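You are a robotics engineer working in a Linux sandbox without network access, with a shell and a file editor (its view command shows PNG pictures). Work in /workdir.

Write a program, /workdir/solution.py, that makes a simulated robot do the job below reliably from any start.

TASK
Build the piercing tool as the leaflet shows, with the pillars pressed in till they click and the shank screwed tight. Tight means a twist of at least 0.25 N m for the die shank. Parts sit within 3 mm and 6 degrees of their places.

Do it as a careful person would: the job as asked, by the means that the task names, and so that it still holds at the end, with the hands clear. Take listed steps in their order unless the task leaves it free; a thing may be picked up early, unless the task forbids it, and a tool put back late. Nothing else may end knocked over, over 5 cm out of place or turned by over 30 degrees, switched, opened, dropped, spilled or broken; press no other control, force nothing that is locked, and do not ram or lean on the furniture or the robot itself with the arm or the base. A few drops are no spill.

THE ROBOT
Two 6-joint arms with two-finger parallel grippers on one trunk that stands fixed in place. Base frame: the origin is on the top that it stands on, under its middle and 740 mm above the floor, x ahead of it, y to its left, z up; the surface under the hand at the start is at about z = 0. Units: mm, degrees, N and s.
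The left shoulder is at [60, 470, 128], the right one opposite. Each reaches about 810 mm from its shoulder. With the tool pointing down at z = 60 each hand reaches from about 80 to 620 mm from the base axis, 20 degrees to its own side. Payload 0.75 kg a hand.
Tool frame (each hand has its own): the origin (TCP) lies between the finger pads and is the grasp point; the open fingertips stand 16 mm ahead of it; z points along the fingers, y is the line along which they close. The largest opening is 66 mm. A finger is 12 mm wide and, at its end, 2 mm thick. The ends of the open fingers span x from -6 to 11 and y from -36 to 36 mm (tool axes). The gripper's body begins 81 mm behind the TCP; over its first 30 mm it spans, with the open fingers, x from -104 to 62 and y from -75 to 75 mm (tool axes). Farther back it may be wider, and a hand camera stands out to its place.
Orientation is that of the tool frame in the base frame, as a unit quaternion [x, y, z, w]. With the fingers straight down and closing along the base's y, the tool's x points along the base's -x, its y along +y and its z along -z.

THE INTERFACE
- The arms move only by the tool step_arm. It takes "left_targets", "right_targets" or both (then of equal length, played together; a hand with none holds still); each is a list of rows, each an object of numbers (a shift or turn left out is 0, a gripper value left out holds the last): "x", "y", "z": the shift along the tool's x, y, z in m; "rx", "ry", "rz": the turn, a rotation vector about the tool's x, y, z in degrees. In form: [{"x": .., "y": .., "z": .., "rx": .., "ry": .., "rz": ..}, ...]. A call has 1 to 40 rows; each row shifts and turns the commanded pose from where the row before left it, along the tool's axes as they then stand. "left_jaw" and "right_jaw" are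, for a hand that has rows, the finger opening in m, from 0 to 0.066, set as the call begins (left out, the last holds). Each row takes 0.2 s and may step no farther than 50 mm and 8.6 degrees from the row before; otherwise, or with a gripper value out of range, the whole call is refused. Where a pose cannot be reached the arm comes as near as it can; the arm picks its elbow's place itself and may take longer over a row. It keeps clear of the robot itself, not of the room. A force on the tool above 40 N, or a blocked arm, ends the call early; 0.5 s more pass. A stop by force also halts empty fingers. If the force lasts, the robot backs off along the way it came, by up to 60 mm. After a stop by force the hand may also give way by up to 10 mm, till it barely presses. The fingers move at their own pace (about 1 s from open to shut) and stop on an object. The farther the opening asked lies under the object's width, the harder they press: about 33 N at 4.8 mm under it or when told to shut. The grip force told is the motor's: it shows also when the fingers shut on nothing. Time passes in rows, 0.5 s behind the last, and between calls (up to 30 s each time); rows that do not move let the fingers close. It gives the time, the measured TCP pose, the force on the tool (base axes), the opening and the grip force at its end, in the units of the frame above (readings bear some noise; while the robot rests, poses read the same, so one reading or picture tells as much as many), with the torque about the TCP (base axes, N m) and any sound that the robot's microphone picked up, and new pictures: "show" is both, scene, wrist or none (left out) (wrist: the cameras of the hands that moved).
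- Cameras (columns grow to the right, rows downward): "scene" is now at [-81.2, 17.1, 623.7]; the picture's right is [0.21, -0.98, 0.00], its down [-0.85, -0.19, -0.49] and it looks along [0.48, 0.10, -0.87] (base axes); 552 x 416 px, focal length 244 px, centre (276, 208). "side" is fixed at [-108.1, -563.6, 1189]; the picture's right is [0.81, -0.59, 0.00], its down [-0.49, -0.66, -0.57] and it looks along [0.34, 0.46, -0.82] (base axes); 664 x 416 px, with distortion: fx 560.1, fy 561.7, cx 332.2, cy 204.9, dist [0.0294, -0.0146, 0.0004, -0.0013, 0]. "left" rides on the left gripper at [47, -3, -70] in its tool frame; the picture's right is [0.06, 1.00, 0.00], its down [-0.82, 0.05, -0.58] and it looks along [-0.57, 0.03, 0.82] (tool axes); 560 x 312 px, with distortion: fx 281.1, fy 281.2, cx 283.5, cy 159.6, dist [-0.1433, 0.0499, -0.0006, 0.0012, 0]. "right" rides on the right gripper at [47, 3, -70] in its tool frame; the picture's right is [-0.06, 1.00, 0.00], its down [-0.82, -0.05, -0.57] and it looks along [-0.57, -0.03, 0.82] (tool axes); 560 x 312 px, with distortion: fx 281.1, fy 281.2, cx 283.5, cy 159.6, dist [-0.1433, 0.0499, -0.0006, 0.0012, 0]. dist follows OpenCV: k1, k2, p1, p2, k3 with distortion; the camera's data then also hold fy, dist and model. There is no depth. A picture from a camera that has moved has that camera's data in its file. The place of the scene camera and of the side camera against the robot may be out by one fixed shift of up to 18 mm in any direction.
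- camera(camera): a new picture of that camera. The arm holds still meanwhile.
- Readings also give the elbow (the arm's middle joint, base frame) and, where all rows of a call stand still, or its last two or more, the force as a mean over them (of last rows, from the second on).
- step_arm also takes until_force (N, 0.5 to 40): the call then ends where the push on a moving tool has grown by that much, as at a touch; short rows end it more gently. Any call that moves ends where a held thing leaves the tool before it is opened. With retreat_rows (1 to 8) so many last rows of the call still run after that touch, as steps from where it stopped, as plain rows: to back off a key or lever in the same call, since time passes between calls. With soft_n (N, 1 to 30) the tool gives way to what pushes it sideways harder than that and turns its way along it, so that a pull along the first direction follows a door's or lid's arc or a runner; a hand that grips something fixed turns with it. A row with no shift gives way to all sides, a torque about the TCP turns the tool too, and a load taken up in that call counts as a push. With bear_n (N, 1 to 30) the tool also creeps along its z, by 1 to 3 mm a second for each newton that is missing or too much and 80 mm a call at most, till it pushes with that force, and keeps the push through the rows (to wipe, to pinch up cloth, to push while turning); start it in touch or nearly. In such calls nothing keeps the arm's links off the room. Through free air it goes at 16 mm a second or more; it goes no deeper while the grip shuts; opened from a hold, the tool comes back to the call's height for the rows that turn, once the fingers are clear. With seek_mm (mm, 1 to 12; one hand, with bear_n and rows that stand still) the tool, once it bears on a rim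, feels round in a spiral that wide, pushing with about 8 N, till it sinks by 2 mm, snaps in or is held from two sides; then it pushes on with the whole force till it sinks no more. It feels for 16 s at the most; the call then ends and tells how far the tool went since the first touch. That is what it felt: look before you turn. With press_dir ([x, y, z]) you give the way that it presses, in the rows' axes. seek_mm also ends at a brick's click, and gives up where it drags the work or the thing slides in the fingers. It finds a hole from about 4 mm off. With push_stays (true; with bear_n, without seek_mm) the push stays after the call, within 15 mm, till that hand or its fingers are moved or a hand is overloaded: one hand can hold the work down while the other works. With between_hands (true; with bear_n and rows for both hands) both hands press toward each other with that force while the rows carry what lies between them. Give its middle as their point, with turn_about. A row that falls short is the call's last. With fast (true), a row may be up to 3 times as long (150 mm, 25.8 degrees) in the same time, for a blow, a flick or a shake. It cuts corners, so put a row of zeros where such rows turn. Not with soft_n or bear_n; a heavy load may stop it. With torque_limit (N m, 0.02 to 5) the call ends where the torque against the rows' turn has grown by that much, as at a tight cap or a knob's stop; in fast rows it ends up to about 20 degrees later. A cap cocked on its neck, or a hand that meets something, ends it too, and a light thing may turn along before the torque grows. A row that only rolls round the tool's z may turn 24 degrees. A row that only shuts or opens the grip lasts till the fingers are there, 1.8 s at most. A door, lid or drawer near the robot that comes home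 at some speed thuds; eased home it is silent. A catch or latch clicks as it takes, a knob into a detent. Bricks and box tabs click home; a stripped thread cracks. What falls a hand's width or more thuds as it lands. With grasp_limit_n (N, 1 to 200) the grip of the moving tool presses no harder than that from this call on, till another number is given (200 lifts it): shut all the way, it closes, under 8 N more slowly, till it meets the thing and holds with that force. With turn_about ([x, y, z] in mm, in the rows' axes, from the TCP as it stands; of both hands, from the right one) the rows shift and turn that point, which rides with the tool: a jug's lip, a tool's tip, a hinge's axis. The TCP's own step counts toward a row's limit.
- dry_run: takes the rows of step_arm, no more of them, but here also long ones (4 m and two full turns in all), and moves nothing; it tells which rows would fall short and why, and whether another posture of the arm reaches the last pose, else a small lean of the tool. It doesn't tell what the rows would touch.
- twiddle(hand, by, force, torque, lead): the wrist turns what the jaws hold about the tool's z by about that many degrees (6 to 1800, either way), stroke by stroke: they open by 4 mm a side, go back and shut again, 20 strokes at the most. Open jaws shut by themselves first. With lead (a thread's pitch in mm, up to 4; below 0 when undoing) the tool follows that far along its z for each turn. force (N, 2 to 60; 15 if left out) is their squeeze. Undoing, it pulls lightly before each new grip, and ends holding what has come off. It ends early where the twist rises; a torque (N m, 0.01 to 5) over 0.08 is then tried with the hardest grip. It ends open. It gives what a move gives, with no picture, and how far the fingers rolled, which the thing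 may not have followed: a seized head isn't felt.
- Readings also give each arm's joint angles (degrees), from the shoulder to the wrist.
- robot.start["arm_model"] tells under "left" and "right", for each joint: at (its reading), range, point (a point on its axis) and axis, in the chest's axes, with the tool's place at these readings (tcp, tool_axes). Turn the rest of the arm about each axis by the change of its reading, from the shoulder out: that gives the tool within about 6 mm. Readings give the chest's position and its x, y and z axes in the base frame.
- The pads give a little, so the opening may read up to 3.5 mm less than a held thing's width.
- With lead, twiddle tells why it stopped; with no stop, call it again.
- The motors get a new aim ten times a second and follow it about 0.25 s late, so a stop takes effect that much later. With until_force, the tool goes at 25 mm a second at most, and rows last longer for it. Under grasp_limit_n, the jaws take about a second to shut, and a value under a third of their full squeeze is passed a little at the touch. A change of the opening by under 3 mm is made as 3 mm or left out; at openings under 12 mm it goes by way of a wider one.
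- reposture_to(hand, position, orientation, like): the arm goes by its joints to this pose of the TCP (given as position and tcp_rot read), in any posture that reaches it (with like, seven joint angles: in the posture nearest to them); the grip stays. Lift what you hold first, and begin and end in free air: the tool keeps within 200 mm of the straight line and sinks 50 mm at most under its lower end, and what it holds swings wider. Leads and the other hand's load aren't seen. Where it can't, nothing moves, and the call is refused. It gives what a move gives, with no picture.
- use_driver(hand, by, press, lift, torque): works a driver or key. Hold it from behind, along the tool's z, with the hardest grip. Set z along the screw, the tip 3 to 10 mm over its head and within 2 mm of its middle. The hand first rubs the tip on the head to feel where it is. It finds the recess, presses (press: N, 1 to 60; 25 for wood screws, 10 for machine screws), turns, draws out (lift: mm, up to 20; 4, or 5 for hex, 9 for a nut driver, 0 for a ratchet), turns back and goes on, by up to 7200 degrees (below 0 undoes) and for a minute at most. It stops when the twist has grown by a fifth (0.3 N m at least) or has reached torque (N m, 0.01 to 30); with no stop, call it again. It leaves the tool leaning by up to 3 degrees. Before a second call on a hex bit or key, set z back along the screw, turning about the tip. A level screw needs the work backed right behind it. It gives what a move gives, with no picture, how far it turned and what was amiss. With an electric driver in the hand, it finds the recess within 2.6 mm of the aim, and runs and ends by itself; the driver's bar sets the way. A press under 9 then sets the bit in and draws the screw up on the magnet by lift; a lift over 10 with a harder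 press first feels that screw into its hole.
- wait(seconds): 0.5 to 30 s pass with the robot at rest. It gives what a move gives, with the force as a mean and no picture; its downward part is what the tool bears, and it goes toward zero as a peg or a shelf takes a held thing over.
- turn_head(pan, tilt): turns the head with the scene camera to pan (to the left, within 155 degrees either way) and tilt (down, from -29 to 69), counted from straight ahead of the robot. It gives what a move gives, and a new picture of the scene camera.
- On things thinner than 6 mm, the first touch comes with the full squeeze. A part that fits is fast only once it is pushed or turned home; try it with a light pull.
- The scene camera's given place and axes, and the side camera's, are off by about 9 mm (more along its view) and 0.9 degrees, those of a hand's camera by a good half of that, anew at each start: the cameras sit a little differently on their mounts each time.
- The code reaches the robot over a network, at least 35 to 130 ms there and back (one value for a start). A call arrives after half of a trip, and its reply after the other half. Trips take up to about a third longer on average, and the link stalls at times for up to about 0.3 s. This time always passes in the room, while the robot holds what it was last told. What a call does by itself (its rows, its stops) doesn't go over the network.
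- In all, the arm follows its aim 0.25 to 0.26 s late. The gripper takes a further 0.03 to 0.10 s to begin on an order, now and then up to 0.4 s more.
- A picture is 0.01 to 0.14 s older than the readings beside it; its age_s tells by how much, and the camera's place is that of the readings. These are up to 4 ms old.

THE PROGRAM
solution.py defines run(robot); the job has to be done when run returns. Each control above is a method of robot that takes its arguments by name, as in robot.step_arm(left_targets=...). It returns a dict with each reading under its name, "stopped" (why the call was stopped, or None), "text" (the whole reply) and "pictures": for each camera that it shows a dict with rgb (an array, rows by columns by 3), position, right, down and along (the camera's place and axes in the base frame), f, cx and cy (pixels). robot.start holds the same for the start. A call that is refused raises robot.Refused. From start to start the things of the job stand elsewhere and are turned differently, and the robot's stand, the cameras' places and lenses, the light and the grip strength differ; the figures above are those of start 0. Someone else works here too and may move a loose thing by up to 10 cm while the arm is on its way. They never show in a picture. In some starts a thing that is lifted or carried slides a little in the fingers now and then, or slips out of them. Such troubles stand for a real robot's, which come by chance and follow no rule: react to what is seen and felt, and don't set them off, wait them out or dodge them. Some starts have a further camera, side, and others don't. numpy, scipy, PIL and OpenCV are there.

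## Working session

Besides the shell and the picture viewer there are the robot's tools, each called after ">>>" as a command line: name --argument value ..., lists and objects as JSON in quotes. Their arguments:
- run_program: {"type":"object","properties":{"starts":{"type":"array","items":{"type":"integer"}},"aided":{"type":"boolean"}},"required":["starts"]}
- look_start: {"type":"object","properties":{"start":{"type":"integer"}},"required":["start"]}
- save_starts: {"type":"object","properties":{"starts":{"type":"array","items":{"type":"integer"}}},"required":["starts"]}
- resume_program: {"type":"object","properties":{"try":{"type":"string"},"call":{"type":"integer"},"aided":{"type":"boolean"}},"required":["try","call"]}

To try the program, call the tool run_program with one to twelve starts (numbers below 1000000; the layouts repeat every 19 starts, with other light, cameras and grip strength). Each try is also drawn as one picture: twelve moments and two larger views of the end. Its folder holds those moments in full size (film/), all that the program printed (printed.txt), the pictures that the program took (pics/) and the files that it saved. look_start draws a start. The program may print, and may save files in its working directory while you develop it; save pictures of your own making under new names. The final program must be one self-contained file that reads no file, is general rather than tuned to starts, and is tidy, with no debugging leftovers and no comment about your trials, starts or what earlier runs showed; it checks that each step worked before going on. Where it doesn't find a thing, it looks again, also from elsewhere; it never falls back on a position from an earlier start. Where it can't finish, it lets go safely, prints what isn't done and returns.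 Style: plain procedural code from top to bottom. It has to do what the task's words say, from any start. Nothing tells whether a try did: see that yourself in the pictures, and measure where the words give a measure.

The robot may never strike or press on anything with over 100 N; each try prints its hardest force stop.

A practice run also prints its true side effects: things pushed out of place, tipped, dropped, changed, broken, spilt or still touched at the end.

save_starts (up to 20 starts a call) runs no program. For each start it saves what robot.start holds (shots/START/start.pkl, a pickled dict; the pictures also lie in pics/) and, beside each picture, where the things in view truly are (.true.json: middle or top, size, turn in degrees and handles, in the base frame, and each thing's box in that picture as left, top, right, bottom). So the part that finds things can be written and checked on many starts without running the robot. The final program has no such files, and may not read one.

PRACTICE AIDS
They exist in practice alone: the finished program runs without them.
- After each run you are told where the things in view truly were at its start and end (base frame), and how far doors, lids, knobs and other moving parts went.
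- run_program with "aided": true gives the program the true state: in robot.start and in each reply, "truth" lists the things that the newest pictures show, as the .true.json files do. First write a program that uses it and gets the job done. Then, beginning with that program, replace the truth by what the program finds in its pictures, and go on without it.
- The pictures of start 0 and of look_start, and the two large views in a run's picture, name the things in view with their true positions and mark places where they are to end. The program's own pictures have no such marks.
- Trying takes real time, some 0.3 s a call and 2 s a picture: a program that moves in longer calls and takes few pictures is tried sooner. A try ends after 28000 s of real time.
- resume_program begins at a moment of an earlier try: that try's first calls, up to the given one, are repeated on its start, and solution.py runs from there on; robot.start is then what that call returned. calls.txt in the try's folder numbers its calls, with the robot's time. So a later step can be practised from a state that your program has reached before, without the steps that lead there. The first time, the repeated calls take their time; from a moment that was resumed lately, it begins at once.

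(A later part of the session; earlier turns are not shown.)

```bash
cd /workdir; cat src/b_see.py src/d_find.py
```

```text
# ---------------------------------------------------------------- edges in pictures

def camera_pose(picture):
    pose = shift(*picture['position'])
    axes = np.array([picture['right'], picture['down'], picture['along']]).T
    pose[:3, :3] = Rotation.from_matrix(axes).as_matrix()
    return pose


def make_view(picture):
    image = cv2.GaussianBlur(picture['rgb'].astype(np.float32), (0, 0), 0.6) + 12
    return Record(image=image, free=np.ones(image.shape[:2], np.uint8), ridges=None,
                  focus=np.array([picture['f'], picture.get('fy', picture['f'])]),
                  centre=np.array([picture['cx'], picture['cy']]),
                  lens=np.array(picture.get('dist', np.zeros(5))))


def project(view, points):
    """Pixels of points that are given in the camera's axes."""
    depth = np.maximum(points[..., Z], 5)
    x, y = points[..., X] / depth, points[..., Y] / depth
    k1, k2, p1, p2, _ = view.lens
    r = np.minimum(x * x + y * y, 3)
    bend = 1 + r * (k1 + k2 * r)
    return np.stack([x * bend + 2 * p1 * x * y + p2 * (r + 2 * x * x),
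                     y * bend + 2 * p2 * x * y + p1 * (r + 2 * y * y)], -1) * view.focus + view.centre


def sample(image, pixels):
    pixels = pixels.astype(np.float32)
    return cv2.remap(image, pixels[..., 0], pixels[..., 1], cv2.INTER_LINEAR,
                     borderMode=cv2.BORDER_REPLICATE)


def in_sight(view, pixels):
    size = np.array(view.free.shape[::-1])
    at = np.clip(pixels, 0, size - 1).round().astype(int)
    return ((pixels > 3) & (pixels < size - 4)).all(-1) & (view.free[at[..., 1], at[..., 0]] > 0)


def ring(x, y, radius, z, count=24):
    """Points of an edge, each with its direction."""
    angle = (np.arange(count) + 0.5) * 2 * np.pi / count
    cos, sin, none = np.cos(angle), np.sin(angle), np.zeros(count)
    return np.c_[x + radius * cos, y + radius * sin, z + none, -sin, cos, none]


def line(a, b):
    a, way = np.array(a, float), np.subtract(b, a)
    count = int(np.clip(2 * np.sqrt(length(way)), 4, 22))
    steps = (np.arange(count)[:, None] + 0.5) / count
    return np.c_[a + steps * way, np.tile(way / length(way), (count, 1))]


def edges_of(shape, eye):
    """The edges of a part, and its outline as seen from `eye`."""
    edges = [ring(*hole) for hole in shape.holes]
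    for solid in shape.solids:
        if solid.round:
            top, foot = solid.high - solid.top_bevel, solid.low + solid.foot_bevel
            edges += [ring(0, 0, solid.radius, top), ring(0, 0, solid.radius, foot)]
            if solid.top_bevel:
                edges.append(ring(0, 0, solid.radius - solid.top_bevel, solid.high))
            spread = np.arccos(min(1, solid.radius / length(eye[:2])))
            for side in BOTH:
                angle = np.arctan2(eye[Y], eye[X]) + side * spread
                x, y = solid.radius * np.cos(angle), solid.radius * np.sin(angle)
                edges.append(line((x, y, foot), (x, y, top)))
        else:
            (x, y), corner = solid.half, solid.corner
            for z in (solid.low, solid.high):
                for side in BOTH:
                    edges += [line((corner - x, side * y, z), (x - corner, side * y, z)),
                              line((side * x, corner - y, z), (side * x, y - corner, z))]
    return np.vstack(edges)


def hidden_by(shape, points, eye, grow):
    """Whether the part lies between the eye and each point (both in its axes)."""
    rays = eye - points
    rays[abs(rays) < 1e-9] = 1e-9
    hidden = np.zeros(len(points), bool)
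    for solid in shape.solids:
        if solid.round:
            bounds = [(Z, solid.low + 0.8 * solid.foot_bevel, solid.high - 0.8 * solid.top_bevel)]
        else:
            bounds = [(Z, solid.low, solid.high)] + [(a, -solid.half[a], solid.half[a]) for a in (X, Y)]
        enter, leave = 0.0, 1.0
        for axis, low, high in bounds:
            ends = (np.array([[low - grow], [high + grow]]) - points[:, axis]) / rays[:, axis]
            enter, leave = np.maximum(enter, ends.min(0)), np.minimum(leave, ends.max(0))
        hit = enter < leave
        if solid.round:
            at, way = points[:, :2], rays[:, :2]
            nearest = np.clip(-(at * way).sum(1) / (way * way).sum(1), enter, leave)
            hit &= length(at + nearest[:, None] * way) < solid.radius + grow
        hidden |= hit
    return hidden


def visible_edges(view, shape, pose, others):
    """Edge points that the camera sees. Poses are in the camera's axes."""
    eye = inverse(pose)[:3, 3]
    edges = edges_of(shape, eye)
    edges = edges[~hidden_by(shape, edges[:, :3], eye, -0.25)]
    points = carry(pose, edges[:, :3])
    seen = (points[:, Z] > 20) & in_sight(view, project(view, points))
    for other, other_pose in others:
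        if seen.any():
            into = inverse(other_pose)
            seen[seen] = ~hidden_by(other, carry(into, points[seen]), into[:3, 3], -0.1)
    return edges[seen]


def in_picture(view, edges, pose):
    """Pixels and normals of edge points, and how a twist of the pose moves them."""
    points = edges[:, :3]
    nudges = ([points, points + 0.01 * edges[:, 3:]] + [points + 0.01 * axis for axis in np.eye(3)]
              + [points + np.radians(0.01) * np.cross(axis, points) for axis in np.eye(3)])
    pixels = project(view, carry(pose, np.array(nudges)))
    moves = (pixels[1:] - pixels[0]) / 0.01
    normals = moves[0][:, ::-1] * [1, -1] / (length(moves[0])[:, None] + 1e-9)
    return pixels[0], normals, moves[1:]


def contrast(change):
    """The strength of a change in colour; a change of hue counts more than one of light."""
    grey = change.mean(-1)
    return np.sqrt(grey ** 2 + 6 * np.square(change - grey[..., None]).mean(-1))


def nearest_edges(view, pixels, normals, blur):
    """How far along each normal the picture has an edge, and how clear it is."""
    reach = np.ceil(2.5 * blur) + 1
    steps = np.arange(-reach, reach + 0.1, 0.5)
    colours = sample(view.image, pixels[:, None] + steps[:, None] * normals[:, None])
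    middle = len(steps) // 2
    light = colours[:, middle - 4:middle + 5].mean(1)[:, None]
    ridge = contrast((colours[:, 2:] - colours[:, :-2]) / light)
    before, here, after, steps = ridge[:, :-2], ridge[:, 1:-1], ridge[:, 2:], steps[2:-2]
    score = ((here >= after) & (here > before)) * np.minimum(here, 0.12)
    score = score * np.exp(-0.5 * (steps / (1.3 * blur)) ** 2)
    best = np.arange(len(pixels)), score.argmax(1)
    bend = np.minimum(before[best] - 2 * here[best] + after[best], -1e-9)
    offsets = steps[best[1]] + 0.25 * np.clip((before[best] - after[best]) / bend, -1, 1)
    return offsets, (score[best] > 0) * np.clip((here[best] - 0.012) / 0.06, 0, 1)


def ridges_of(view):
    """Maps of edge strength, one for each of eight directions."""
    if view.ridges is None:
        light = np.log(view.image)
        across, down = (cv2.Sobel(light, cv2.CV_32F, *order) / 8 for order in ((1, 0), (0, 1)))
        maps = [contrast(across * np.float32(np.cos(a)) + down * np.float32(np.sin(a)))
                for a in np.arange(8) * np.pi / 8]
        view.ridges = np.array([cv2.GaussianBlur(np.minimum(m, 0.07) / 0.07 * view.free, (0, 0), 1.0)
                                for m in maps])
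    return view.ridges


def rough_fit(view, edges, pose, doubt):
    """The best of a narrowing cloud of twists drawn from the covariance `doubt`."""
    pixels, normals, moves = in_picture(view, edges, pose)
    ridges = ridges_of(view)
    way = np.round(np.arctan2(normals[:, 1], normals[:, 0]) * 8 / np.pi).astype(int) % 8
    root = np.linalg.cholesky(doubt)
    cloud = np.zeros((1, 6))
    for spread, count in ((1.3, 2400), (0.35, 40), (0.12, 30), (0.04, 20)):
        cloud = np.repeat(cloud, count, 0)
        cloud += spread * world.random.standard_normal(cloud.shape)
        at = pixels + np.tensordot(cloud @ root.T, moves, 1)
        at = np.clip(at, 0, np.array(view.free.shape[::-1]) - 1).round().astype(int)
        score = ridges[way, at[..., 1], at[..., 0]].mean(1) - 0.003 * np.square(cloud).sum(1)
        cloud = cloud[np.argsort(-score)[:20]]
    return root @ cloud[0]


def fine_fit(view, edges, pose, doubt, step, blurs):
    """Pulls the edges onto the picture's: the twist, its covariance and the share that fit."""
    prior = np.linalg.inv(doubt)
    for blur in blurs:
        pixels, normals, moves = in_picture(view, edges, pose @ twist(step))
        offsets, clear = nearest_edges(view, pixels, normals, blur)
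        slope = (moves * normals).sum(-1).T
        change = np.zeros(6)
        for _ in range(4):
            miss = offsets - slope @ change
            weight = clear / (1 + (miss / (0.6 * blur)) ** 2) ** 2 / (0.9 * blur) ** 2
            known = slope.T @ (weight[:, None] * slope) + prior
            change = np.linalg.solve(known, slope.T @ (weight * offsets) - prior @ step)
        step = step + change
    return step, np.linalg.inv(known), float(np.mean(clear * (abs(miss) < 0.9)))


def fit_part(view, shape, pose, doubt, others):
    """Finds a part near its expected pose in the camera's axes; None if too little shows."""
    edges = visible_edges(view, shape, pose, others)
    if len(edges) < 16:
        return None
    moves = in_picture(view, edges, pose)[2]
    spread = np.sqrt(np.einsum('inp,ij,jnp->', moves, doubt, moves) / len(edges) / 2)
    step, blurs = np.zeros(6), (2, 1.5, 1, 1)
    if spread > 1.5:
        step = rough_fit(view, edges, pose, doubt)
        step = fine_fit(view, edges, pose, doubt, step, (3, 2, 1.5) if spread > 6 else (1.5,))[0]
        edges, blurs = visible_edges(view, shape, pose @ twist(step), others), (1.5, 1, 1)
        if len(edges) < 16:
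            return None
    step, after, share = fine_fit(view, edges, pose, doubt, step, blurs)
    return Record(step=step, after=after, share=share, count=len(edges), spread=spread,
                  surprise=np.sqrt(step @ np.linalg.solve(doubt, step)))


# ---------------------------------------------------------------- the hand cameras

# Corners of a finger, from its inner face: tip, far edge and outer edge.
TIP_NEAR, TIP_FAR, TIP_OUTER = (8.4, 0, 14.8), (-1.4, 0, 14.8), (8.4, 2.3, 14.8)
FAR_EDGE, OUTER_EDGE = (-14.25, 3.55, -21.2), (14.8, 15.2, -16.2)
MISSES = 3
FIT_NOISE = np.diag(np.square([0.12, 0.12, 0.2, 0.12, 0.12, 0.06]))


def on_finger(points, side, opening):
    return (np.array(points, float) + [0, opening / 2, 0]) * [1, side, 1]


def find_fingers(arm, picture):
    """Finds the camera's true place on the hand from the fingers' dark outline."""
    view = make_view(picture)
    outline = ((TIP_NEAR, TIP_FAR), (TIP_FAR, FAR_EDGE), (OUTER_EDGE, TIP_OUTER))
    edges = np.vstack([line(*on_finger(ends, side, arm.opening)[::-side])
                       for side in BOTH for ends in outline])
    pose = inverse(arm.camera)
    normals = in_picture(view, edges, pose)[1]
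    trials = np.mgrid[-12:12.1, -12:12.1, -24:24.1:1.5].reshape(3, -1).T
    pixels = project(view, carry(pose, edges[:, :3]) + trials[:, None])
    light = cv2.GaussianBlur(np.log(view.image.mean(2)), (0, 0), 2)
    rise = sample(light, pixels + 1.5 * normals) - sample(light, pixels - 1.5 * normals)
    pose = shift(*trials[np.clip(rise, -0.1, 0.5).mean(1).argmax()]) @ pose
    doubt = np.diag(np.square([5, 5, 5, 0.3, 0.3, 0.3]))
    return inverse(pose @ twist(fine_fit(view, edges, pose, doubt, np.zeros(6), (3, 2, 1.5, 1, 1))[0]))


def hand_view(arm, picture):
    """A hand camera's view, with the fingers masked out."""
    view = make_view(picture)
    outline = [(-23, 6, -45), FAR_EDGE, TIP_FAR, TIP_NEAR, TIP_OUTER, OUTER_EDGE,
               (14.8, 45, -16.2), (14.8, 110, -16.2), (-70, 160, -45), (-70, 6, -65)]
    for side in BOTH:
        pixels = project(view, carry(inverse(arm.camera), on_finger(outline, side, arm.opening)))
        cv2.fillPoly(view.free, [pixels.round().astype(np.int32)], 0)
    view.free = cv2.erode(view.free, np.ones((5, 5), np.uint8))
    return view


def support(view, shape, pose, others):
    """The share of a part's edges that show at all, and are not better put down to the others."""
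    taken = np.zeros_like(view.free)
    for other, other_pose in others:
        edges = visible_edges(view, other, other_pose, [])
        ends = project(view, carry(other_pose, edges[:, None, :3] + [[-1.5], [1.5]] * edges[:, None, 3:]))
        cv2.polylines(taken, list(ends.round().astype(np.int32)), False, 1, 3)
    pixels, normals, _ = in_picture(view, visible_edges(view, shape, pose, others), pose)
    offsets, clear = nearest_edges(view, pixels, normals, 1)
    columns, rows = pixels.round().astype(int).T
    return np.minimum(np.minimum(4 * clear, 1) * np.exp(-0.8 * offsets ** 2), 1 - 0.6 * taken[rows, columns]).mean()


def slipped_fit(view, part, pose, doubt, others):
    """A fit of the held part that allows for a slip, if it is plainly better than the one without."""
    wide = fit_part(view, part.kind, pose, doubt + slip_spread(part, 7, 3), others)
    if is_good(wide) and part.fit is not None and wide.share > part.fit.share:
        gain = np.subtract(*(support(view, part.kind, pose @ twist(fit.step), others) for fit in (wide, part.fit)))
        if gain > 0.03 and gain + wide.share - part.fit.share > 0.2:
            return wide
    return None


def match(arm, view, parts):
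    """Matches those of the parts that should be in view, and notes for each how well it fits."""
    hand_slope = None
    for part in sorted(parts, key=lambda p: (p is arm.held, -p.kind.radius)):
        into = inverse(hand_pose(arm) @ arm.camera)
        pose, part.fit = into @ pose_of(part), None
        if len(visible_edges(view, part.kind, pose, [])) < 16:
            continue
        hand_slope = slope_of(arm) if hand_slope is None else hand_slope
        others = [(other.kind, into @ pose_of(other)) for other in placed_parts() if other is not part]
        slope = slope_of(part) - adjoint(inverse(arm.camera @ pose)) @ hand_slope
        doubt = slope @ world.doubt @ slope.T + FIT_NOISE
        part.fit = fit_part(view, part.kind, pose, doubt, others)
        wide = part is arm.held and slipped_fit(view, part, pose, doubt, others)
        if wide:
            may_have_slipped(part, 7, 3)
            part.fit, doubt = wide, doubt + slip_spread(part, 7, 3)
        if is_good(part.fit):
            learn(slope, doubt, part.fit.step, part.fit.after)


def study(arm, view):
    forget_local_error(arm)
    match(arm, view, placed_parts())
    for part in placed_parts():
        if is_good(part.fit):
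            part.misses = 0
        elif part.fit is not None and length(pose_of(part)[:3, 3] - hand_pose(arm)[:3, 3]) < 250:
            part.misses += part.fit.share < 0.3


def is_good(fit):
    return fit is not None and fit.share > 0.42 and fit.surprise < 6


def look(arm):
    send(arm, [arm.aim], show='wrist')
    view = hand_view(arm, world.reply['pictures'][arm.name])
    study(arm, view)
    return view



# ---------------------------------------------------------------- finding the parts

LEAFLET_SLOPE = 0.35
STANDS = [(340, 130), (210, 170), (130, 240), (90, 330), (210, 340), (350, 300), (170, 470), (370, 470)]


def hues(view):
    light = np.log(view.image)
    return light[..., [0, 2]] - light[..., [1]]


def table_hue(shots):
    """The commonest hue in these pictures."""
    found = np.vstack([hues(shot.view)[shot.view.free > 0][::20] for shot in shots])
    hue = np.median(found, 0)
    for spread in (0.15, 0.08, 0.04):
        hue = found[length(found - hue) < spread].mean(0)
    return hue


def recall(shot):
    """Puts the arm's model back to the moment of a picture. Returns the camera's pose."""
    shot.arm.angles = shot.angles
    forget_local_error(shot.arm)
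    return hand_pose(shot.arm) @ shot.arm.camera


def outlines(view, camera, margin):
    """The pixels that the known parts cover, with a margin in pixels."""
    mask = np.zeros_like(view.free)
    for part in placed_parts():
        points = carry(inverse(camera) @ pose_of(part), surface_of(part.kind))
        if points[:, Z].min() > 20:
            cv2.fillConvexPoly(mask, cv2.convexHull(project(view, points).round().astype(np.int32)), 1)
    return cv2.dilate(mask, np.ones((2 * margin + 1,) * 2, np.uint8))


def from_above(view, camera, image, z):
    """A one-channel image laid out on the table's cells as if all of it lay at that height."""
    points = carry(inverse(camera) @ shift(z=z), TABLE)
    pixels = project(view, points)
    return sample(image, pixels) * (in_sight(view, pixels) & (length(points[..., :2]) < 1.5 * points[..., Z]))


def stencil(half, yaw):
    """Weighs a turned rectangle, or a disc, against the band around it."""
    reach = np.arange(-int(length(half) / CELL) - 6, int(length(half) / CELL) + 7) * CELL
    points = np.stack(np.meshgrid(reach, reach), -1) @ about(Z, yaw)[:2, :2]
    outside = length(points) - half[0] if len(half) == 1 else (abs(points) - half).max(-1)
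    inner, band = outside <= 0, (outside > 6) & (outside < 15)
    return (inner / inner.sum() - band / band.sum()).astype(np.float32)


def sightings(shot, shape):
    """Places where a patch of the part's hue has about its outline: (strength, shot, pose)."""
    camera, view, solid = recall(shot), shot.view, shape.solids[0]
    like = np.clip(1.3 - 1.3 * length(hues(view) - shot.arm.table_hue - shape.hue) / length(shape.hue), 0, 1)
    like = like.astype(np.float32) * (1 - outlines(view, camera, 2))
    patch = from_above(view, camera, like, 0.6 * shape.height if shape.round else solid.high)
    half, yaws = (np.array([0.8 * shape.radius]), [0]) if shape.round else (solid.half, range(0, 180, 9))
    scores = np.array([cv2.filter2D(patch, -1, stencil(half, yaw)) for yaw in yaws])
    best = scores.max(0)
    peaks = np.argwhere((best > 0.2) & (best == cv2.dilate(best, np.ones((11, 11), np.uint8))))
    return [(best[i, j], shot, shift(*TABLE[i, j]) @ about(Z, yaws[scores[:, i, j].argmax()])) for i, j in peaks]


def beliefs():
    return (world.doubt.copy(), [(arm.errors.copy(), arm.last_look) for arm in world.arms],
            [part.pose for part in world.parts])


def believe(doubt, errors, poses):
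    world.doubt = doubt.copy()
    for arm, (values, last_look) in zip(world.arms, errors):
        arm.errors, arm.last_look = values.copy(), last_look
    for part, pose in zip(world.parts, poses):
        part.pose = pose


def try_place(part, first, pose, shots):
    """Supposes that the part is where one picture shows a patch. Returns how well all bear it out."""
    eye = (inverse(pose) @ recall(first))[:3, 3]
    lay(part, pose, 4)
    loosen(part, [100, 100, 0, 0, 0, 0])
    slope = slope_of(part) - adjoint(inverse(pose) @ hand_pose(first.arm)) @ slope_of(first.arm)
    slope = np.linalg.svd(eye[None])[2][1:] @ slope[:3]
    learn(slope, slope @ world.doubt @ slope.T, np.zeros(2), 4 ** 2 * np.eye(2))
    fits = []
    for shot in [first] + [shot for shot in shots if shot is not first]:
        recall(shot)
        match(shot.arm, shot.view, [part])
        if shot is first and not (is_good(part.fit) and part.fit.share > 0.5):
            return 0.0 if part.fit is None else min(part.fit.share, 0.5) / 2
        if part.fit is not None:
            fits.append((part.fit.share, part.fit.count))
    shares, counts = np.array(fits).T
    return shares @ counts / (counts.sum() + 15)


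def half_turns(part, pose):
    """Which ways round a part may stand; only the rack's two ends differ."""
    if part.last_seen is not None:
        return [180 * (pose[:3, X] @ part.last_seen[:3, X] < 0)]
    return [0, 180] if part is world.rack else [0]


def find(part, shots):
    """Gives the part the place that the pictures bear out best, if any is good enough.

    Returns the places that it tried, the likeliest first.
    """
    seen = sorted((s for shot in shots for s in sightings(shot, part.kind)), key=lambda s: -s[0])
    before, best, tried = beliefs(), (0.55, beliefs()), []
    for _, shot, pose in seen:
        again = sum(length(pose[:2, 3] - other) < 15 for _, other in tried)
        if len(tried) < 120 and best[0] < 0.65 and again < 3:
            for turn in half_turns(part, pose):
                score = try_place(part, shot, pose @ about(Z, turn), shots)
                tried.append((score, pose[:2, 3]))
                if score > best[0]:
                    best = score, beliefs()
                believe(*before)
    believe(*best[1])
    take_in(world.reply)
    return [place for _, place in sorted(tried, key=lambda entry: -entry[0])]


def map_clutter(shots):
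    """Maps how far each point between the shoulders is from whatever else stands on the table.

    Space is empty where a camera sees the bare table through it. What is tall and wide is
    a leaflet, which leans back; the rest is taken to be no higher than a hand is wide.
    """
    seen = np.zeros(TABLE.shape[:2], bool)
    empty = np.zeros((LEVELS,) + seen.shape, bool)
    heights = LEVEL * np.arange(LEVELS)[:, None, None]
    for shot in shots:
        camera, view = recall(shot), shot.view
        bare = (length(hues(view) - shot.arm.table_hue) < 0.085).astype(np.uint8)
        bare = cv2.morphologyEx(bare, cv2.MORPH_OPEN, np.ones((7, 7), np.uint8))
        seen |= from_above(view, camera, 1 - outlines(view, camera, 10), 0) > 0
        for level in range(LEVELS):
            empty[level] |= from_above(view, camera, bare, level * LEVEL) > 0
    ground = ndimage.binary_opening(seen & ~empty[0] & (abs(TABLE[..., Y]) < 500), iterations=2)
    solid = np.logical_and.accumulate(ground & ~empty)
    leaflets = ndimage.binary_opening(solid[-1] & (TABLE[..., X] > 300), np.ones((15, 8)))
    leaflets = ndimage.binary_closing(np.logical_or.accumulate(leaflets, 1), np.ones((35, 1)))
    solid[1:] |= solid[:-1].copy()
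    solid = solid & (heights <= 90) & ~leaflets | (CELL * np.cumsum(leaflets, 1) > LEAFLET_SLOPE * heights)
    solid[0, 0, 0] = True
    world.room = ndimage.distance_transform_edt(~solid, sampling=(LEVEL, CELL, CELL)).astype(np.float32)
    take_in(world.reply)


def shoot(stands):
    """Takes a picture from each stand, an arm and a pose, that the hand can get to."""
    shots = []
    for arm, pose in stands:
        make_room(arm)
        if can_stand(arm, pose):
            travel(arm, pose, 66)
            shots.append(Record(arm=arm, view=look(arm), angles=arm.angles))
    return shots


def nearer_arm(point):
    return min(world.arms, key=lambda arm: length(point[:2] - arm.shoulder[:2, 3]))


def locate(part, shots):
    """Finds a part in the pictures, or else in closer ones of whatever looked like it."""
    looked = []
    for place in find(part, shots):
        if part.pose is None and len(looked) < 4 and all(length(place - other) > 25 for other in looked):
            looked.append(place)
            arm = nearer_arm(place)
            poses = [view_pose(arm, (*place, 40), turn) for turn in (30, -30)]
            find(part, shoot([(arm, pose) for pose in poses if pose is not None]))


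def survey(height, turn, near=None):
    """Pictures of the whole table, or those three that show most of what is round a point."""
    stands = [(arm, over(arm, x, y * arm.side, height, -12, turn)) for arm in world.arms for x, y in STANDS]
    if near is not None:
        ranks = np.argsort([length(carry(pose, [(-50, 0, 0)])[0, :2] - near[:2]) for _, pose in stands])
        stands = [stands[number] for number in sorted(ranks[:3])]
    return shoot(stands)


def missing_parts():
    return [part for part in world.parts if part.pose is None]


def search():
    """Finds every part whose place is not known: round its last place, then all over the table."""
    for part in missing_parts():
        if part.last_seen is not None:
            locate(part, survey(200, 0, part.last_seen[:3, 3]))
    for height, turn in ((220, 0), (190, 20), (160, -20)):
        if missing_parts():
            shots = survey(height, turn)
            if world.room is None:
                for arm in world.arms:
                    arm.table_hue = table_hue([shot for shot in shots if shot.arm is arm])
            for part in missing_parts():
                find(part, shots)
            map_clutter(shots)
            for part in missing_parts():
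                locate(part, shots)
                map_clutter(shots)
    if missing_parts():
        raise Trouble(f'the {missing_parts()[0].name} is nowhere to be seen')
```

```bash
cd /workdir; cat dev/lg.sh dev/sum.py dev/mont.py; ls runs | tail -30; python dev/sum.py 023 | cut -c1-900
```

```text
#!/bin/bash
# lg.sh RUN from to [width] [grep -v pattern]
python - "$@" <<'PY'
import sys, re
run, a, b = sys.argv[1], int(sys.argv[2]), int(sys.argv[3]); W = int(sys.argv[4]) if len(sys.argv) > 4 else 170; skip = sys.argv[5] if len(sys.argv) > 5 else None
n = 0
for l in open('/workdir/runs/%s/log.txt' % run):
    w = l.split()
    if w[0].isdigit(): n = int(w[0])
    elif w[0] in ('!', 'SNAP'): n = int(w[1])
    if a <= n <= b and not (skip and re.search(skip, l)): print(re.sub(r'(\d)\.(?=[ \]])', r'\1', l.rstrip())[:W])
PY
import sys, glob, re
for d in sorted(glob.glob('/workdir/runs/%s*' % sys.argv[1])):
    out = []; L = open(d + '/log.txt').read().split('\n'); n = 0; last = 0
    for l in L:
        w = l.split()
        if not w: continue
        if w[0].isdigit(): n = int(w[0])
        if w[0] == '====':
            if out and n - last > 60: out.append('<%d>' % (n - last))
            out.append(w[1][:3] + ('>' if 'relay' in w else '') + ('@%d' % n if len(sys.argv) > 2 else '')); last = n
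        elif w[0] == 'TROUBLE': out.append('[%d %s]' % (n, ' '.join(w[2:]).replace('does not', 'not').replace(' where it was', '').replace(' to its place', '')[:26]))
        elif w[0] == 'FORGET': out.append('F:' + w[1][:3])
        elif w[0] == 'DOUBT': out.append('D:' + w[1][:3])
        elif w[0] == 'pressed': out.append('P' if 'snap' in l else 'p')
        elif w[0] == 'SHOE': out.append('SHOE')
        elif w[0] == '!' and 'left the tool' in l: out.append('LEFT%s' % w[1])
        elif w[0] == '!' and 'force' in l and "'stopped'" in l: out.append('FORCE%s' % w[1])
        elif w[0] == '!' and 'thud' in l: out.append('THUD%s' % w[1])
    print(d.split('start')[1], ' '.join(out))
import sys, cv2, numpy as np, glob
# usage: mont.py RUN out cols crop(x0,y0,x1,y1|all) n...
run, out, cols, crop = sys.argv[1:5]; cols = int(cols)
ims = []
for n in sys.argv[5:]:
    im = cv2.imread('/workdir/runs/%s/o%04d.jpg' % (run, int(n)))
    if crop != 'all':
        x0, y0, x1, y1 = map(int, crop.split(',')); im = im[y0:y1, x0:x1].copy()
        s = 1400 / cols / im.shape[1]; im = cv2.resize(im, None, fx=s, fy=s, interpolation=cv2.INTER_CUBIC)
        cv2.putText(im, n, (5, 20), 0, 0.7, (0, 255, 255), 2)
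    ims.append(im)
while len(ims) % cols: ims.append(0 * ims[0])
cv2.imwrite('/workdir/v/%s.png' % out, np.vstack([np.hstack(ims[i:i + cols]) for i in range(0, len(ims), cols)]))
020_start1
020_start15
020_start3
021_start100
021_start101
021_start102
021_start103
021_start104
021_start105
021_start106
021_start95
021_start96
021_start97
021_start98
021_start99
022_start103
022_start96
023_start107
023_start108
023_start109
023_start110
023_start111
023_start112
023_start113
023_start114
023_start115
023_start116
023_start117
023_start118
sol020.py
107 dow dow blo but but [298 button not go on] <136> but bri pil P pil P spr spr bus bus pla p p [802 plate not sit] <191> pla p p [967 plate not sit] <165> pla p p [1131 plate not sit] <164> pla p p [1314 plate not sit] <183> pla p p [1481 plate not sit] <167> pla p p [1651 plate not sit] <170> pla p pun pun sha LEFT1914 LEFT1957 SHOE SHOE [1967 shank not show] SHOE D:sha LEFT1985 LEFT2003 LEFT2044 LEFT2062 SHOE [2072 shank not show] SHOE D:sha LEFT2089 LEFT2109 LEFT2128 LEFT2168 [2178 shank not show] D:sha LEFT2196 [2207 shank not show] D:sha LEFT2224 [2238 shank not show] D:sha LEFT2254 SHOE [2269 shank not show] SHOE D:sha F:sha [2452 shank is nowhere to be see]
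108 dow p dow blo but but> but bri pil P pil> pil P spr spr bus bus pla LEFT545 [546 left arm was stopped on it] F:pla pla [557 plate not show] D:pla F:pla pla [612 left hand cannot reach] D:pla pla [660 left hand cannot reach] D:pla pla [704 left hand cannot reach] D:pla pla [758 left hand cannot reach] D:pla pla [800 left hand cannot reach]
109 dow dow blo> blo [129 right hand has no free way] blo [152 right hand has no free way] blo [176 right hand has no free way] blo [199 right hand has no free way] blo [221 right hand has no free way] blo but p but [316 button not show] D:but F:but but bri pil P pil P spr spr bus bus pla> pla p p [829 plate not sit] <173> pla pun pun sha
110 dow dow p blo but p p <104> but <65> bri pil P pil P spr spr bus bus pla pun pun sha
111 dow dow blo but <132> but bri pil P pil P spr spr bus bus pla p p [748 plate not sit] <171> pla pun pun [865 right hand cannot reach] D:pun pun [882 punch not show] D:pun pun [895 punch not show] D:pun pun [908 punch not show] D:pun pun [921 punch not show] D:pun pun [934 punch not show] D:pun pun [947 punch not show]
112 dow dow blo but but bri LEFT208 [209 left arm was stopped on it] F:bri bri [222 bridge not show] D:bri F:bri bri pil P pil> pil P spr spr bus bus> bus pla pun pun sha LEFT748 FORCE764 LEFT803 LEFT816 LEFT833 FORCE849 LEFT868 LEFT885 LEFT902 LEFT920 LEFT938 LEFT959 [973 shank not get tight] LEFT987 LEFT1004 LEFT1024 LEFT1044 LEFT1062 LEFT1079 [1089 shank not show] D:sha [1100 shank not show] D:sha [1108 shank not show] D:sha [1116 shank not show] D:sha [1124 shank not show] D:sha [1131 shank not show]
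113 dow dow p p [138 dowel not sit] <70> dow p p [200 dowel not sit] <62> dow p p [279 dowel not sit] <79> dow [287 dowel not show] D:dow dow [297 dowel not show] D:dow dow p p [367 dowel not sit] <66> dow p p <71> blo but> but but> but LEFT551 [552 left arm was stopped on it] F:but but [569 button not show] D:but [573 left arm was stopped on it] D:but [577 left arm was stopped on it] D:but [581 left arm was stopped on it] D:but [585 left arm was stopped on it] D:but [589 left arm was stopped on it]
114 dow p dow blo but but> [180 button not show] D:but F:but but> but bri LEFT285 [286 left arm was stopped on it] F:bri bri pil P pil P spr spr bus bus pla [572 right hand cannot reach] D:pla pla p <198> pun pun <76> sha LEFT997
115 dow p [90 dowel not sit] dow [94 dowel not show] D:dow F:dow dow [223 right hand cannot reach] D:dow <119> dow [239 dowel not show] D:dow dow [252 dowel not show] D:dow dow [265 dowel not show] D:dow F:dow [289 hand can take the dowel]
116 dow dow p p <73> blo but but bri pil P pil P spr spr bus bus pla p <126> pun pun sha
117 dow dow blo but but bri pil P pil P spr spr bus bus pla p p [728 plate not sit] <292> pla p p [888 plate not sit] <160> pla p p [1047 plate not sit] <159> pla p p [1210 plate not sit] <163> pla p p [1377 plate not sit] <167> pla p p [1539 plate not sit] <162> pla p p [1611 plate not sit]
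118 dow dow p blo but p p <72> but bri pil P pil> pil P spr spr bus bus pla pun pun sha LEFT808 FORCE826 FORCE829 LEFT845 FORCE862 SHOE LEFT880 SHOE [892 shank not show] D:sha F:sha FORCE1020 [1021 right arm was stopped on i] [1142 right hand has no free way] [1258 right hand has no free way] [1438 shank is nowhere to be see] [1549 hand can take the shank] [1549 hand can take the shank]
```

```bash
cd /workdir; ls runs/023_start117 | grep -v '^o0\|^o1\|^snap' ; dev/lg.sh 023_start117 440 520 200 | cut -c1-190 | head -120
```

```text
calls.txt
film
film.png
log.pkl
log.txt
pics
printed.txt
room.npz
solution.py
start.pkl
440 LOOK l [0.4 -0.4 -0.2 -0 0 -0.2] shoe:1.00/1.4/0.4 rack:1.00/0.4/0.6 plate:0.96/1.1/1.3
441 l n4 [95 161 63] miss [-2 1.4 -0.8] F [1 0 1] w 65.8
442 LOOK l [0.3 -0.2 -0.1 -0 0 0.1] plate:0.88/0.9/1.3
443 l n8 [94 160 25] miss [-1.4 0.5 1.1] F [1 0 1] w 65.8
444 LOOK l [0.2 -0.1 -0.1 -0 0 -0] plate:0.80/1.4/1.1
445 l n5 [93 160 18] miss [-1 -0.1 0.1] F [-0 -0 2] w 65.8
446 l n2 [94 158 17] miss [0.6 0 -0.3] F [-2 0 0] w 65.8
448 l n6 [94 159 28] miss [-1.2 -0.2 -1.7] F [-0 -0 -9] w 49.8 push -1.0
449 l n2 [94 158 29] miss [-0.3 -0.2 -1.3] F [-0 1 -9] w 49.8 push -1.0
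450 l n10 [94 157 31] miss [1.1 -0.4 0.6] F [1 -1 -8] w 49.8 push -2.0
451 LOOK l [-0.1 0 0.1 -0 -0 0] err [-165.8 459 -0.1] z 13 tilt 0/0.4 yaw 58.0/57.5 plate:0.79/3.1/0.7
452 l n35 miss [1.3 -0.9 -3.7] F [0 -0 -5] w 49.8 foot [-1.5 -0.3 114.3] err [-3.3 -1.8 0.3] z 114 tilt 0/0.5 yaw 0.0/-0.2
453 LOOK l [-0.6 0.2 0.4 0.1 -0.1 0.1] err [-3.8 -2 -0.3] z 113 tilt 0/0.5 yaw 0.0/-0.3 rack:1.00/1.2/0.5 plate:0.77/0.7/0.6
454 l n7 miss [0.1 0.2 0.4] F [1 -0 -5] w 49.8 foot [0.1 -0.1 93.7] err [0.1 -0.3 -0.3] z 94 tilt 0/0.5 yaw 0.0/-0.4
455 LOOK l [-0.1 -0.2 -0.1 0 -0.1 -0.1] err [0.1 -0 -0.3] z 93 tilt 0/0.5 yaw 0.0/-0.2 rack:1.00/0.7/0.5 plate:0.82/0.6/0.4 punch:0.98/0.4/1.1
456 l n4 miss [0.5 -0.4 0] F [1 -0 -4] w 49.8 foot [-0.6 -0.2 89.3] err [-0.5 -1.3 0.3] z 89 tilt 0/0.5 yaw 0.0/-0.2
457 l n4 miss [0.4 0 0.9] F [1 -1 3] w 49.8 push 0.0 foot [-0.2 -0.3 85.2] err [-0.1 -1.4 0.2] z 85 tilt 0/0.4 yaw 0.0/-0.2
458 l n2 miss [0.5 0.1 2.5] F [-1 0 8] w 49.8 push 1.0 foot [-0.2 -0.5 85.2] err [-0 -1.5 0.2] z 85 tilt 0/0.2 yaw 0.0/-0.2
459 l n10 miss [0.5 -0 1.5] F [1 1 7] w 49.8 push 2.5 foot [-0.3 -0.4 85.2] err [-0.2 -1.4 0.2] z 85 tilt 0/0.2 yaw 0.0/-0.2
460 LOOK l [-0.1 0.1 0.1 0 0 -0.1] err [-0.3 -1.5 0.2] z 85 tilt 0/0.2 yaw 0.0/-0.1 rack:1.00/0.5/0.3 plate:0.81/1.7/0.4 punch:1.00/0.3/0.8 pillar:0.51/1.0/0.5
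461 l n3 miss [-0.6 -0.2 -2.3] F [0 -0 -9] w 49.8 push -1.0 foot [0.2 0.7 86] err [1.1 0.7 -0] z 86 tilt 0/0.5 yaw 0.0/-0.1
462 l n10 miss [0.6 0.1 0.7] F [2 -1 -8] w 49.8 push -2.0 foot [-0.4 -0.6 89] err [-0.2 -1.6 -0] z 89 tilt 0/0.3 yaw 0.0/-0.0
463 l n3 miss [-0.6 -0.3 -2.2] F [1 -0 -9] w 49.8 foot [0.1 0.6 91.1] err [1.1 0.7 0.1] z 91 tilt 0/0.3 yaw 0.0/-0.0
464 LOOK l [-0.1 -0.1 0 -0 -0 -0.1] err [-0.1 0.5 0.4] z 91 tilt 0/0.2 yaw 0.0/0.1 rack:1.00/0.4/0.2 plate:0.85/0.6/0.5 punch:1.00/0.3/0.9 pillar:0.54/0.8/0.3
465 l n3 miss [-0.2 0.2 -0.2] F [-1 0 -6] w 49.8 foot [0.4 0 89.1] err [1.3 0.1 0.1] z 89 tilt 0/0.3 yaw 0.0/0.1
466 l n4 miss [0.1 0.3 0.9] F [-0 1 -3] w 49.8 push 0.0 foot [0.2 -0.3 85.2] err [0.2 -1.3 0.2] z 85 tilt 0/0.2 yaw 0.0/0.1
467 l n2 miss [0.2 0.3 2.4] F [0 1 7] w 49.8 push 1.0 foot [0.2 -0.3 85.1] err [0.2 -1.3 0.1] z 85 tilt 0/0.2 yaw 0.0/0.1
468 l n10 miss [0.2 0.3 1.5] F [2 0 8] w 49.8 push 2.5 foot [0.1 -0.4 85.1] err [0.2 -1.3 0.1] z 85 tilt 0/0.2 yaw 0.0/0.1
469 LOOK l [-0.1 0 0 0 0 0.1] err [0.1 -1.4 0.1] z 85 tilt 0/0.1 yaw 0.0/0.0 rack:1.00/0.4/0.8 plate:0.82/1.7/0.3 punch:1.00/0.3/0.2 pillar:0.49/0.8/0.6
470 l n3 miss [-0.3 -0.4 -0.2] F [1 -0 -9] w 49.8 push -1.0 foot [-0.1 0.6 88.1] err [0.9 0.7 0.1] z 88 tilt 0/0.2 yaw 0.0/0.0
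471 l n3 miss [-0.6 0.4 -1.6] F [0 -1 -9] w 49.8 foot [0.7 0.4 91.7] err [1.6 0.4 -0.3] z 91 tilt 0/0.6 yaw 0.0/0.2
472 LOOK l [-0.1 -0.1 0 -0 -0 -0.1] err [1.6 0.3 -0.1] z 92 tilt 0/0.5 yaw 0.0/0.3 rack:1.00/0.5/0.5 plate:0.85/0.6/0.3 punch:0.95/0.3/1.1 pillar:0.62/0.7/0.3
473 l n3 miss [-0.2 0.1 0.7] F [0 -0 -5] w 49.8 foot [0.2 0 90] err [1.1 0.2 -0] z 89 tilt 0/0.2 yaw 0.0/0.5
474 l n4 miss [0.2 0.1 0.7] F [2 0 1] w 49.8 push 0.0 foot [-0.1 -0.2 85] err [-0 -1.2 0] z 85 tilt 0/0.2 yaw 0.0/0.4
475 l n2 miss [0.2 0.1 2.4] F [0 0 7] w 49.8 push 1.0 foot [-0.1 -0.2 84.9] err [-0 -1.2 -0.1] z 85 tilt 0/0.2 yaw 0.0/0.4
476 l n10 miss [0.4 -0 1.5] F [1 0 7] w 49.8 push 2.5 foot [-0.3 -0.3 84.9] err [-0.2 -1.3 -0.1] z 85 tilt 0/0.2 yaw 0.0/0.1
477 LOOK l [-0.1 0 0 0 0 0.1] err [-0.2 -1.3 -0.1] z 85 tilt 0/0.1 yaw 0.0/0.1 rack:1.00/0.5/0.8 plate:0.80/1.7/0.4 punch:0.94/0.3/0.3 pillar:0.59/0.7/0.4
478 l n3 miss [0.5 -0.2 1.2] F [0 1 -8] w 49.8 push -1.0 foot [-0.5 -0.3 89.5] err [-0.5 -0.3 -0.5] z 89 tilt 0/0.1 yaw 0.0/-0.1
479 l n2 miss [0.1 -0.6 -0.1] F [-0 0 -8] w 49.8 foot [-0.5 0.4 93.2] err [-0.5 0.3 -0.8] z 94 tilt 0/0.2 yaw -1.0/-0.2
480 LOOK l [-0 0 -0 -0 -0 -0] err [-0.7 0.2 -0.4] z 94 tilt 0/0.2 yaw -1.0/-0.2 rack:1.00/0.5/0.5 plate:0.84/0.6/0.4 punch:0.99/0.4/0.7
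481 l n4 miss [-0.4 -0.2 0.8] F [0 -1 -5] w 49.8 foot [0.1 0.4 90.1] err [1.1 0.5 0.1] z 90 tilt 0/0.1 yaw -1.0/-0.3
482 l n4 miss [-0.5 0.3 0.7] F [1 -2 -2] w 49.8 push 0.0 foot [0.6 0.2 85] err [1.6 0.4 -0] z 85 tilt 0/0.1 yaw -1.0/-0.3
483 l n2 miss [-0.5 0.3 2.4] F [0 -0 5] w 49.8 push 1.0 foot [0.6 0.2 84.9] err [1.6 0.4 -0.1] z 85 tilt 0/0.1 yaw -1.0/-0.3
484 l n10 miss [-0.3 0.2 1.4] F [-0 -0 8] w 49.8 push 2.5 foot [0.3 0.1 84.8] err [1.3 0.3 -0.2] z 85 tilt 0/0.2 yaw -1.0/-0.4
485 LOOK l [-0 0.1 -0.1 -0 -0 0.1] err [1.3 0.2 -0.1] z 85 tilt 0/0.2 yaw -1.0/-0.5 rack:1.00/0.5/0.6 plate:0.77/1.7/0.2 punch:0.96/0.3/0.2 pillar:0.60/0.8/0.5
486 l n3 miss [0.8 -0 1.2] F [2 1 -8] w 49.8 push -1.0 foot [-0.5 -0.6 89.5] err [-0.3 -1.5 0.5] z 89 tilt 0/0.3 yaw 0.0/-0.1
487 l n3 miss [0.2 -0.4 -1] F [1 0 -8] w 49.8 foot [0.5 0 92.3] err [1.5 0.3 0.3] z 92 tilt 0/0.3 yaw 0.0/0.0
488 LOOK l [0 -0 0 0 -0 -0] err [1.7 -0.9 -0.4] z 92 tilt 0/0.3 yaw 0.0/0.1 rack:1.00/0.4/0.3 plate:0.83/0.6/0.2 punch:0.96/0.3/0.4
489 l n3 miss [-0.6 0.4 -1.6] F [-1 -0 -5] w 49.8 foot [1.6 0.3 87.7] err [3.6 0.6 -0.3] z 88 tilt 0/0.1 yaw 0.0/0.0
490 l n2 miss [-1.1 0.3 -1.5] F [-2 1 -8] w 49.8 foot [1.9 0.7 87.8] err [4.8 1.2 -0.2] z 88 tilt 0/0.0 yaw 0.0/-0.0
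491 l n2 miss [-0.3 0.2 -0.3] F [-4 0 -7] w 49.8 foot [1.2 0.1 89] err [3.2 0.4 -0] z 89 tilt 0/0.0 yaw 0.0/-0.0
492 l n4 miss [-0.2 0.1 2.6] F [-0 1 3] w 49.8 push 0.0 foot [1.1 0.2 86.9] err [3.1 0.4 -0.1] z 87 tilt 0/0.1 yaw 0.0/-0.0
493 l n2 miss [-0.6 0.7 2.5] F [-1 1 6] w 49.8 push 1.0 foot [0.9 0.1 86.9] err [1.9 0.2 -0.1] z 87 tilt 0/0.1 yaw 0.0/-0.0
494 l n10 miss [-0.2 0.2 1.5] F [1 1 6] w 49.8 push 2.5 foot [0.3 -0 87] err [1.3 0.2 -0] z 87 tilt 0/0.2 yaw 0.0/0.0
495 LOOK l [-0.1 0 0 0 -0 -0] err [1.2 0.2 -0.1] z 87 tilt 0/0.2 yaw 0.0/-0.0 rack:1.00/0.4/0.3 plate:0.81/1.7/0.3 punch:1.00/0.3/0.6 pillar:0.51/0.7/0.5
496 l n2 miss [0.4 -0.1 0.9] F [-1 1 -9] w 49.8 push -1.0 foot [-0.3 -0.2 89.2] err [0.8 -1 0.2] z 89 tilt 0/0.0 yaw 0.0/0.0
497 l n3 miss [1.2 0.6 0.1] F [-0 0 -9] w 49.8 foot [-0.7 -0.5 93.5] err [-0.6 -1.6 -0.5] z 93 tilt 0/0.3 yaw 0.0/0.0
498 LOOK l [-0 -0 -0 -0 -0 -0] err [-0.7 -1.6 -0.2] z 94 tilt 0/0.3 yaw 0.0/0.0 rack:0.98/0.5/0.5 plate:0.84/0.6/0.3 punch:0.94/0.3/0.6
499 l n4 miss [0.3 -0.7 0.9] F [2 0 -6] w 49.8 foot [-1.3 0.8 90.2] err [-1.5 1.8 0.2] z 90 tilt 0/0.1 yaw 0.0/0.0
500 l n2 miss [-0.2 -0.7 -0.2] F [2 -1 -6] w 49.8 foot [-1 1.3 89.1] err [-1.1 2.3 0.1] z 89 tilt 0/0.1 yaw 0.0/0.1
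501 l n4 miss [-0.4 -0.2 0.7] F [-0 -1 -4] w 49.8 push 0.0 foot [-0.5 1.1 84.9] err [0.4 2.3 -0.1] z 85 tilt 0/0.2 yaw 0.0/-0.0
502 l n2 miss [-0.5 -1 2.4] F [-1 -0 4] w 49.8 push 1.0 foot [-0.5 1 84.8] err [0.4 2.2 -0.2] z 85 tilt 0/0.2 yaw 0.0/-0.1
503 l n10 miss [-0.5 -0.6 1.5] F [-2 0 3] w 49.8 push 2.5 foot [-0.3 0.7 84.8] err [0.8 0.9 -0.2] z 85 tilt 0/0.4 yaw -1.0/-0.3
504 LOOK l [0 0.1 0 0 0 -0] err [0.9 0.8 -0.2] z 85 tilt 0/0.1 yaw -1.0/-0.4 rack:1.00/0.5/0.4 plate:0.82/1.7/0.4 punch:0.92/0.3/0.2 pillar:0.63/0.8/0.3
505 l n3 miss [0.2 0.8 1.4] F [-0 -1 -9] w 49.8 push -1.0 foot [0.6 -0.6 89.7] err [2.7 -1.3 -0.3] z 90 tilt 0/0.2 yaw -1.0/-0.1
506 l n2 miss [-0.7 1.1 0.4] F [1 1 -8] w 49.8 foot [1.1 -0.9 93.8] err [3.2 -1.6 -0.2] z 94 tilt 0/0.2 yaw -1.0/-0.3
507 LOOK l [0 -0 -0 -0 -0 -0] err [2.2 -2.8 0.1] z 94 tilt 0/0.3 yaw -1.0/-0.3 rack:1.00/0.5/0.2 plate:0.84/0.6/0.2 punch:0.95/0.3/0.5
508 l n4 miss [-0.6 -0.1 -0.5] F [2 1 -5] w 49.8 foot [-0.1 -0.2 88.8] err [1.1 -1 -0.2] z 89 tilt 0/0.2 yaw -1.0/-0.1
509 l n4 miss [-0.3 -0.2 0.8] F [1 -1 -2] w 49.8 push 0.0 foot [-0.3 -0.5 85.1] err [-0.1 -1.4 0.1] z 85 tilt 0/0.2 yaw -1.0/-0.1
510 l n2 miss [0.6 0.1 2.3] F [-1 -0 5] w 49.8 push 1.0 foot [-0.2 -0.6 84.9] err [-0.1 -1.5 -0.1] z 85 tilt 0/0.2 yaw -1.0/-0.1
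511 l n10 miss [0.3 -0.4 1.5] F [1 0 6] w 49.8 push 2.5 foot [-0.5 0 84.9] err [-0.5 0.1 -0.1] z 85 tilt 0/0.2 yaw -1.0/-0.1
512 LOOK l [-0.1 -0 -0 -0 -0 0.1] err [-0.7 0.1 -0] z 85 tilt 0/0.1 yaw -1.0/-0.2 rack:1.00/0.5/0.8 plate:0.82/1.7/0.3 punch:1.00/0.3/0.1 pillar:0.60/0.8/0.2
513 l n3 miss [-0 1.3 2.2] F [1 -0 -9] w 49.8 push -1.0 foot [1.1 -0.7 90.5] err [3.2 -1.4 0.5] z 90 tilt 0/0.1 yaw 0.0/0.0
514 l n2 miss [-0.2 0.4 0.2] F [1 -0 -9] w 49.8 foot [1.3 0.2 93.5] err [3.2 0.5 -0.5] z 93 tilt 0/0.1 yaw 0.0/0.0
515 LOOK l [0 -0 0.1 0 0 -0.1] err [3.3 -0.6 -0.2] z 94 tilt 0/0.2 yaw 0.0/0.1 rack:1.00/0.5/0.7 plate:0.84/0.6/0.2 punch:0.95/0.3/0.7
516 l n4 miss [0.4 0.1 1.2] F [0 1 -5] w 49.8 foot [0.7 -0 90.5] err [2.8 -0.7 -0.5] z 90 tilt 0/0.1 yaw 0.0/0.1
517 l n5 miss [-0.1 0.2 2.6] F [0 0 2] w 49.8 push 0.0 foot [1.1 0.2 86.9] err [3.1 0.5 -0.1] z 87 tilt 0/0.1 yaw 0.0/0.3
518 l n2 miss [-0.5 0.5 2.5] F [-1 1 5] w 49.8 push 1.0 foot [0.7 0.2 86.9] err [1.7 0.3 -0.1] z 87 tilt 0/0.1 yaw 0.0/0.1
519 l n10 miss [-0.5 -1.3 -0.6] F [1 -0 0] w 49.8 push 2.5 foot [-0.8 1.2 84.8] err [-0.9 2.2 -0.2] z 85 tilt 0/0.1 yaw 0.0/0.3
520 l n2 miss [-0.4 -1.3 2.5] F [-1 -1 4] w 49.8 push 1.0 foot [-0.8 1.1 84.8] err [-0.9 2.1 -0.2] z 85 tilt 0/0.1 yaw 0.0/0.3
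```

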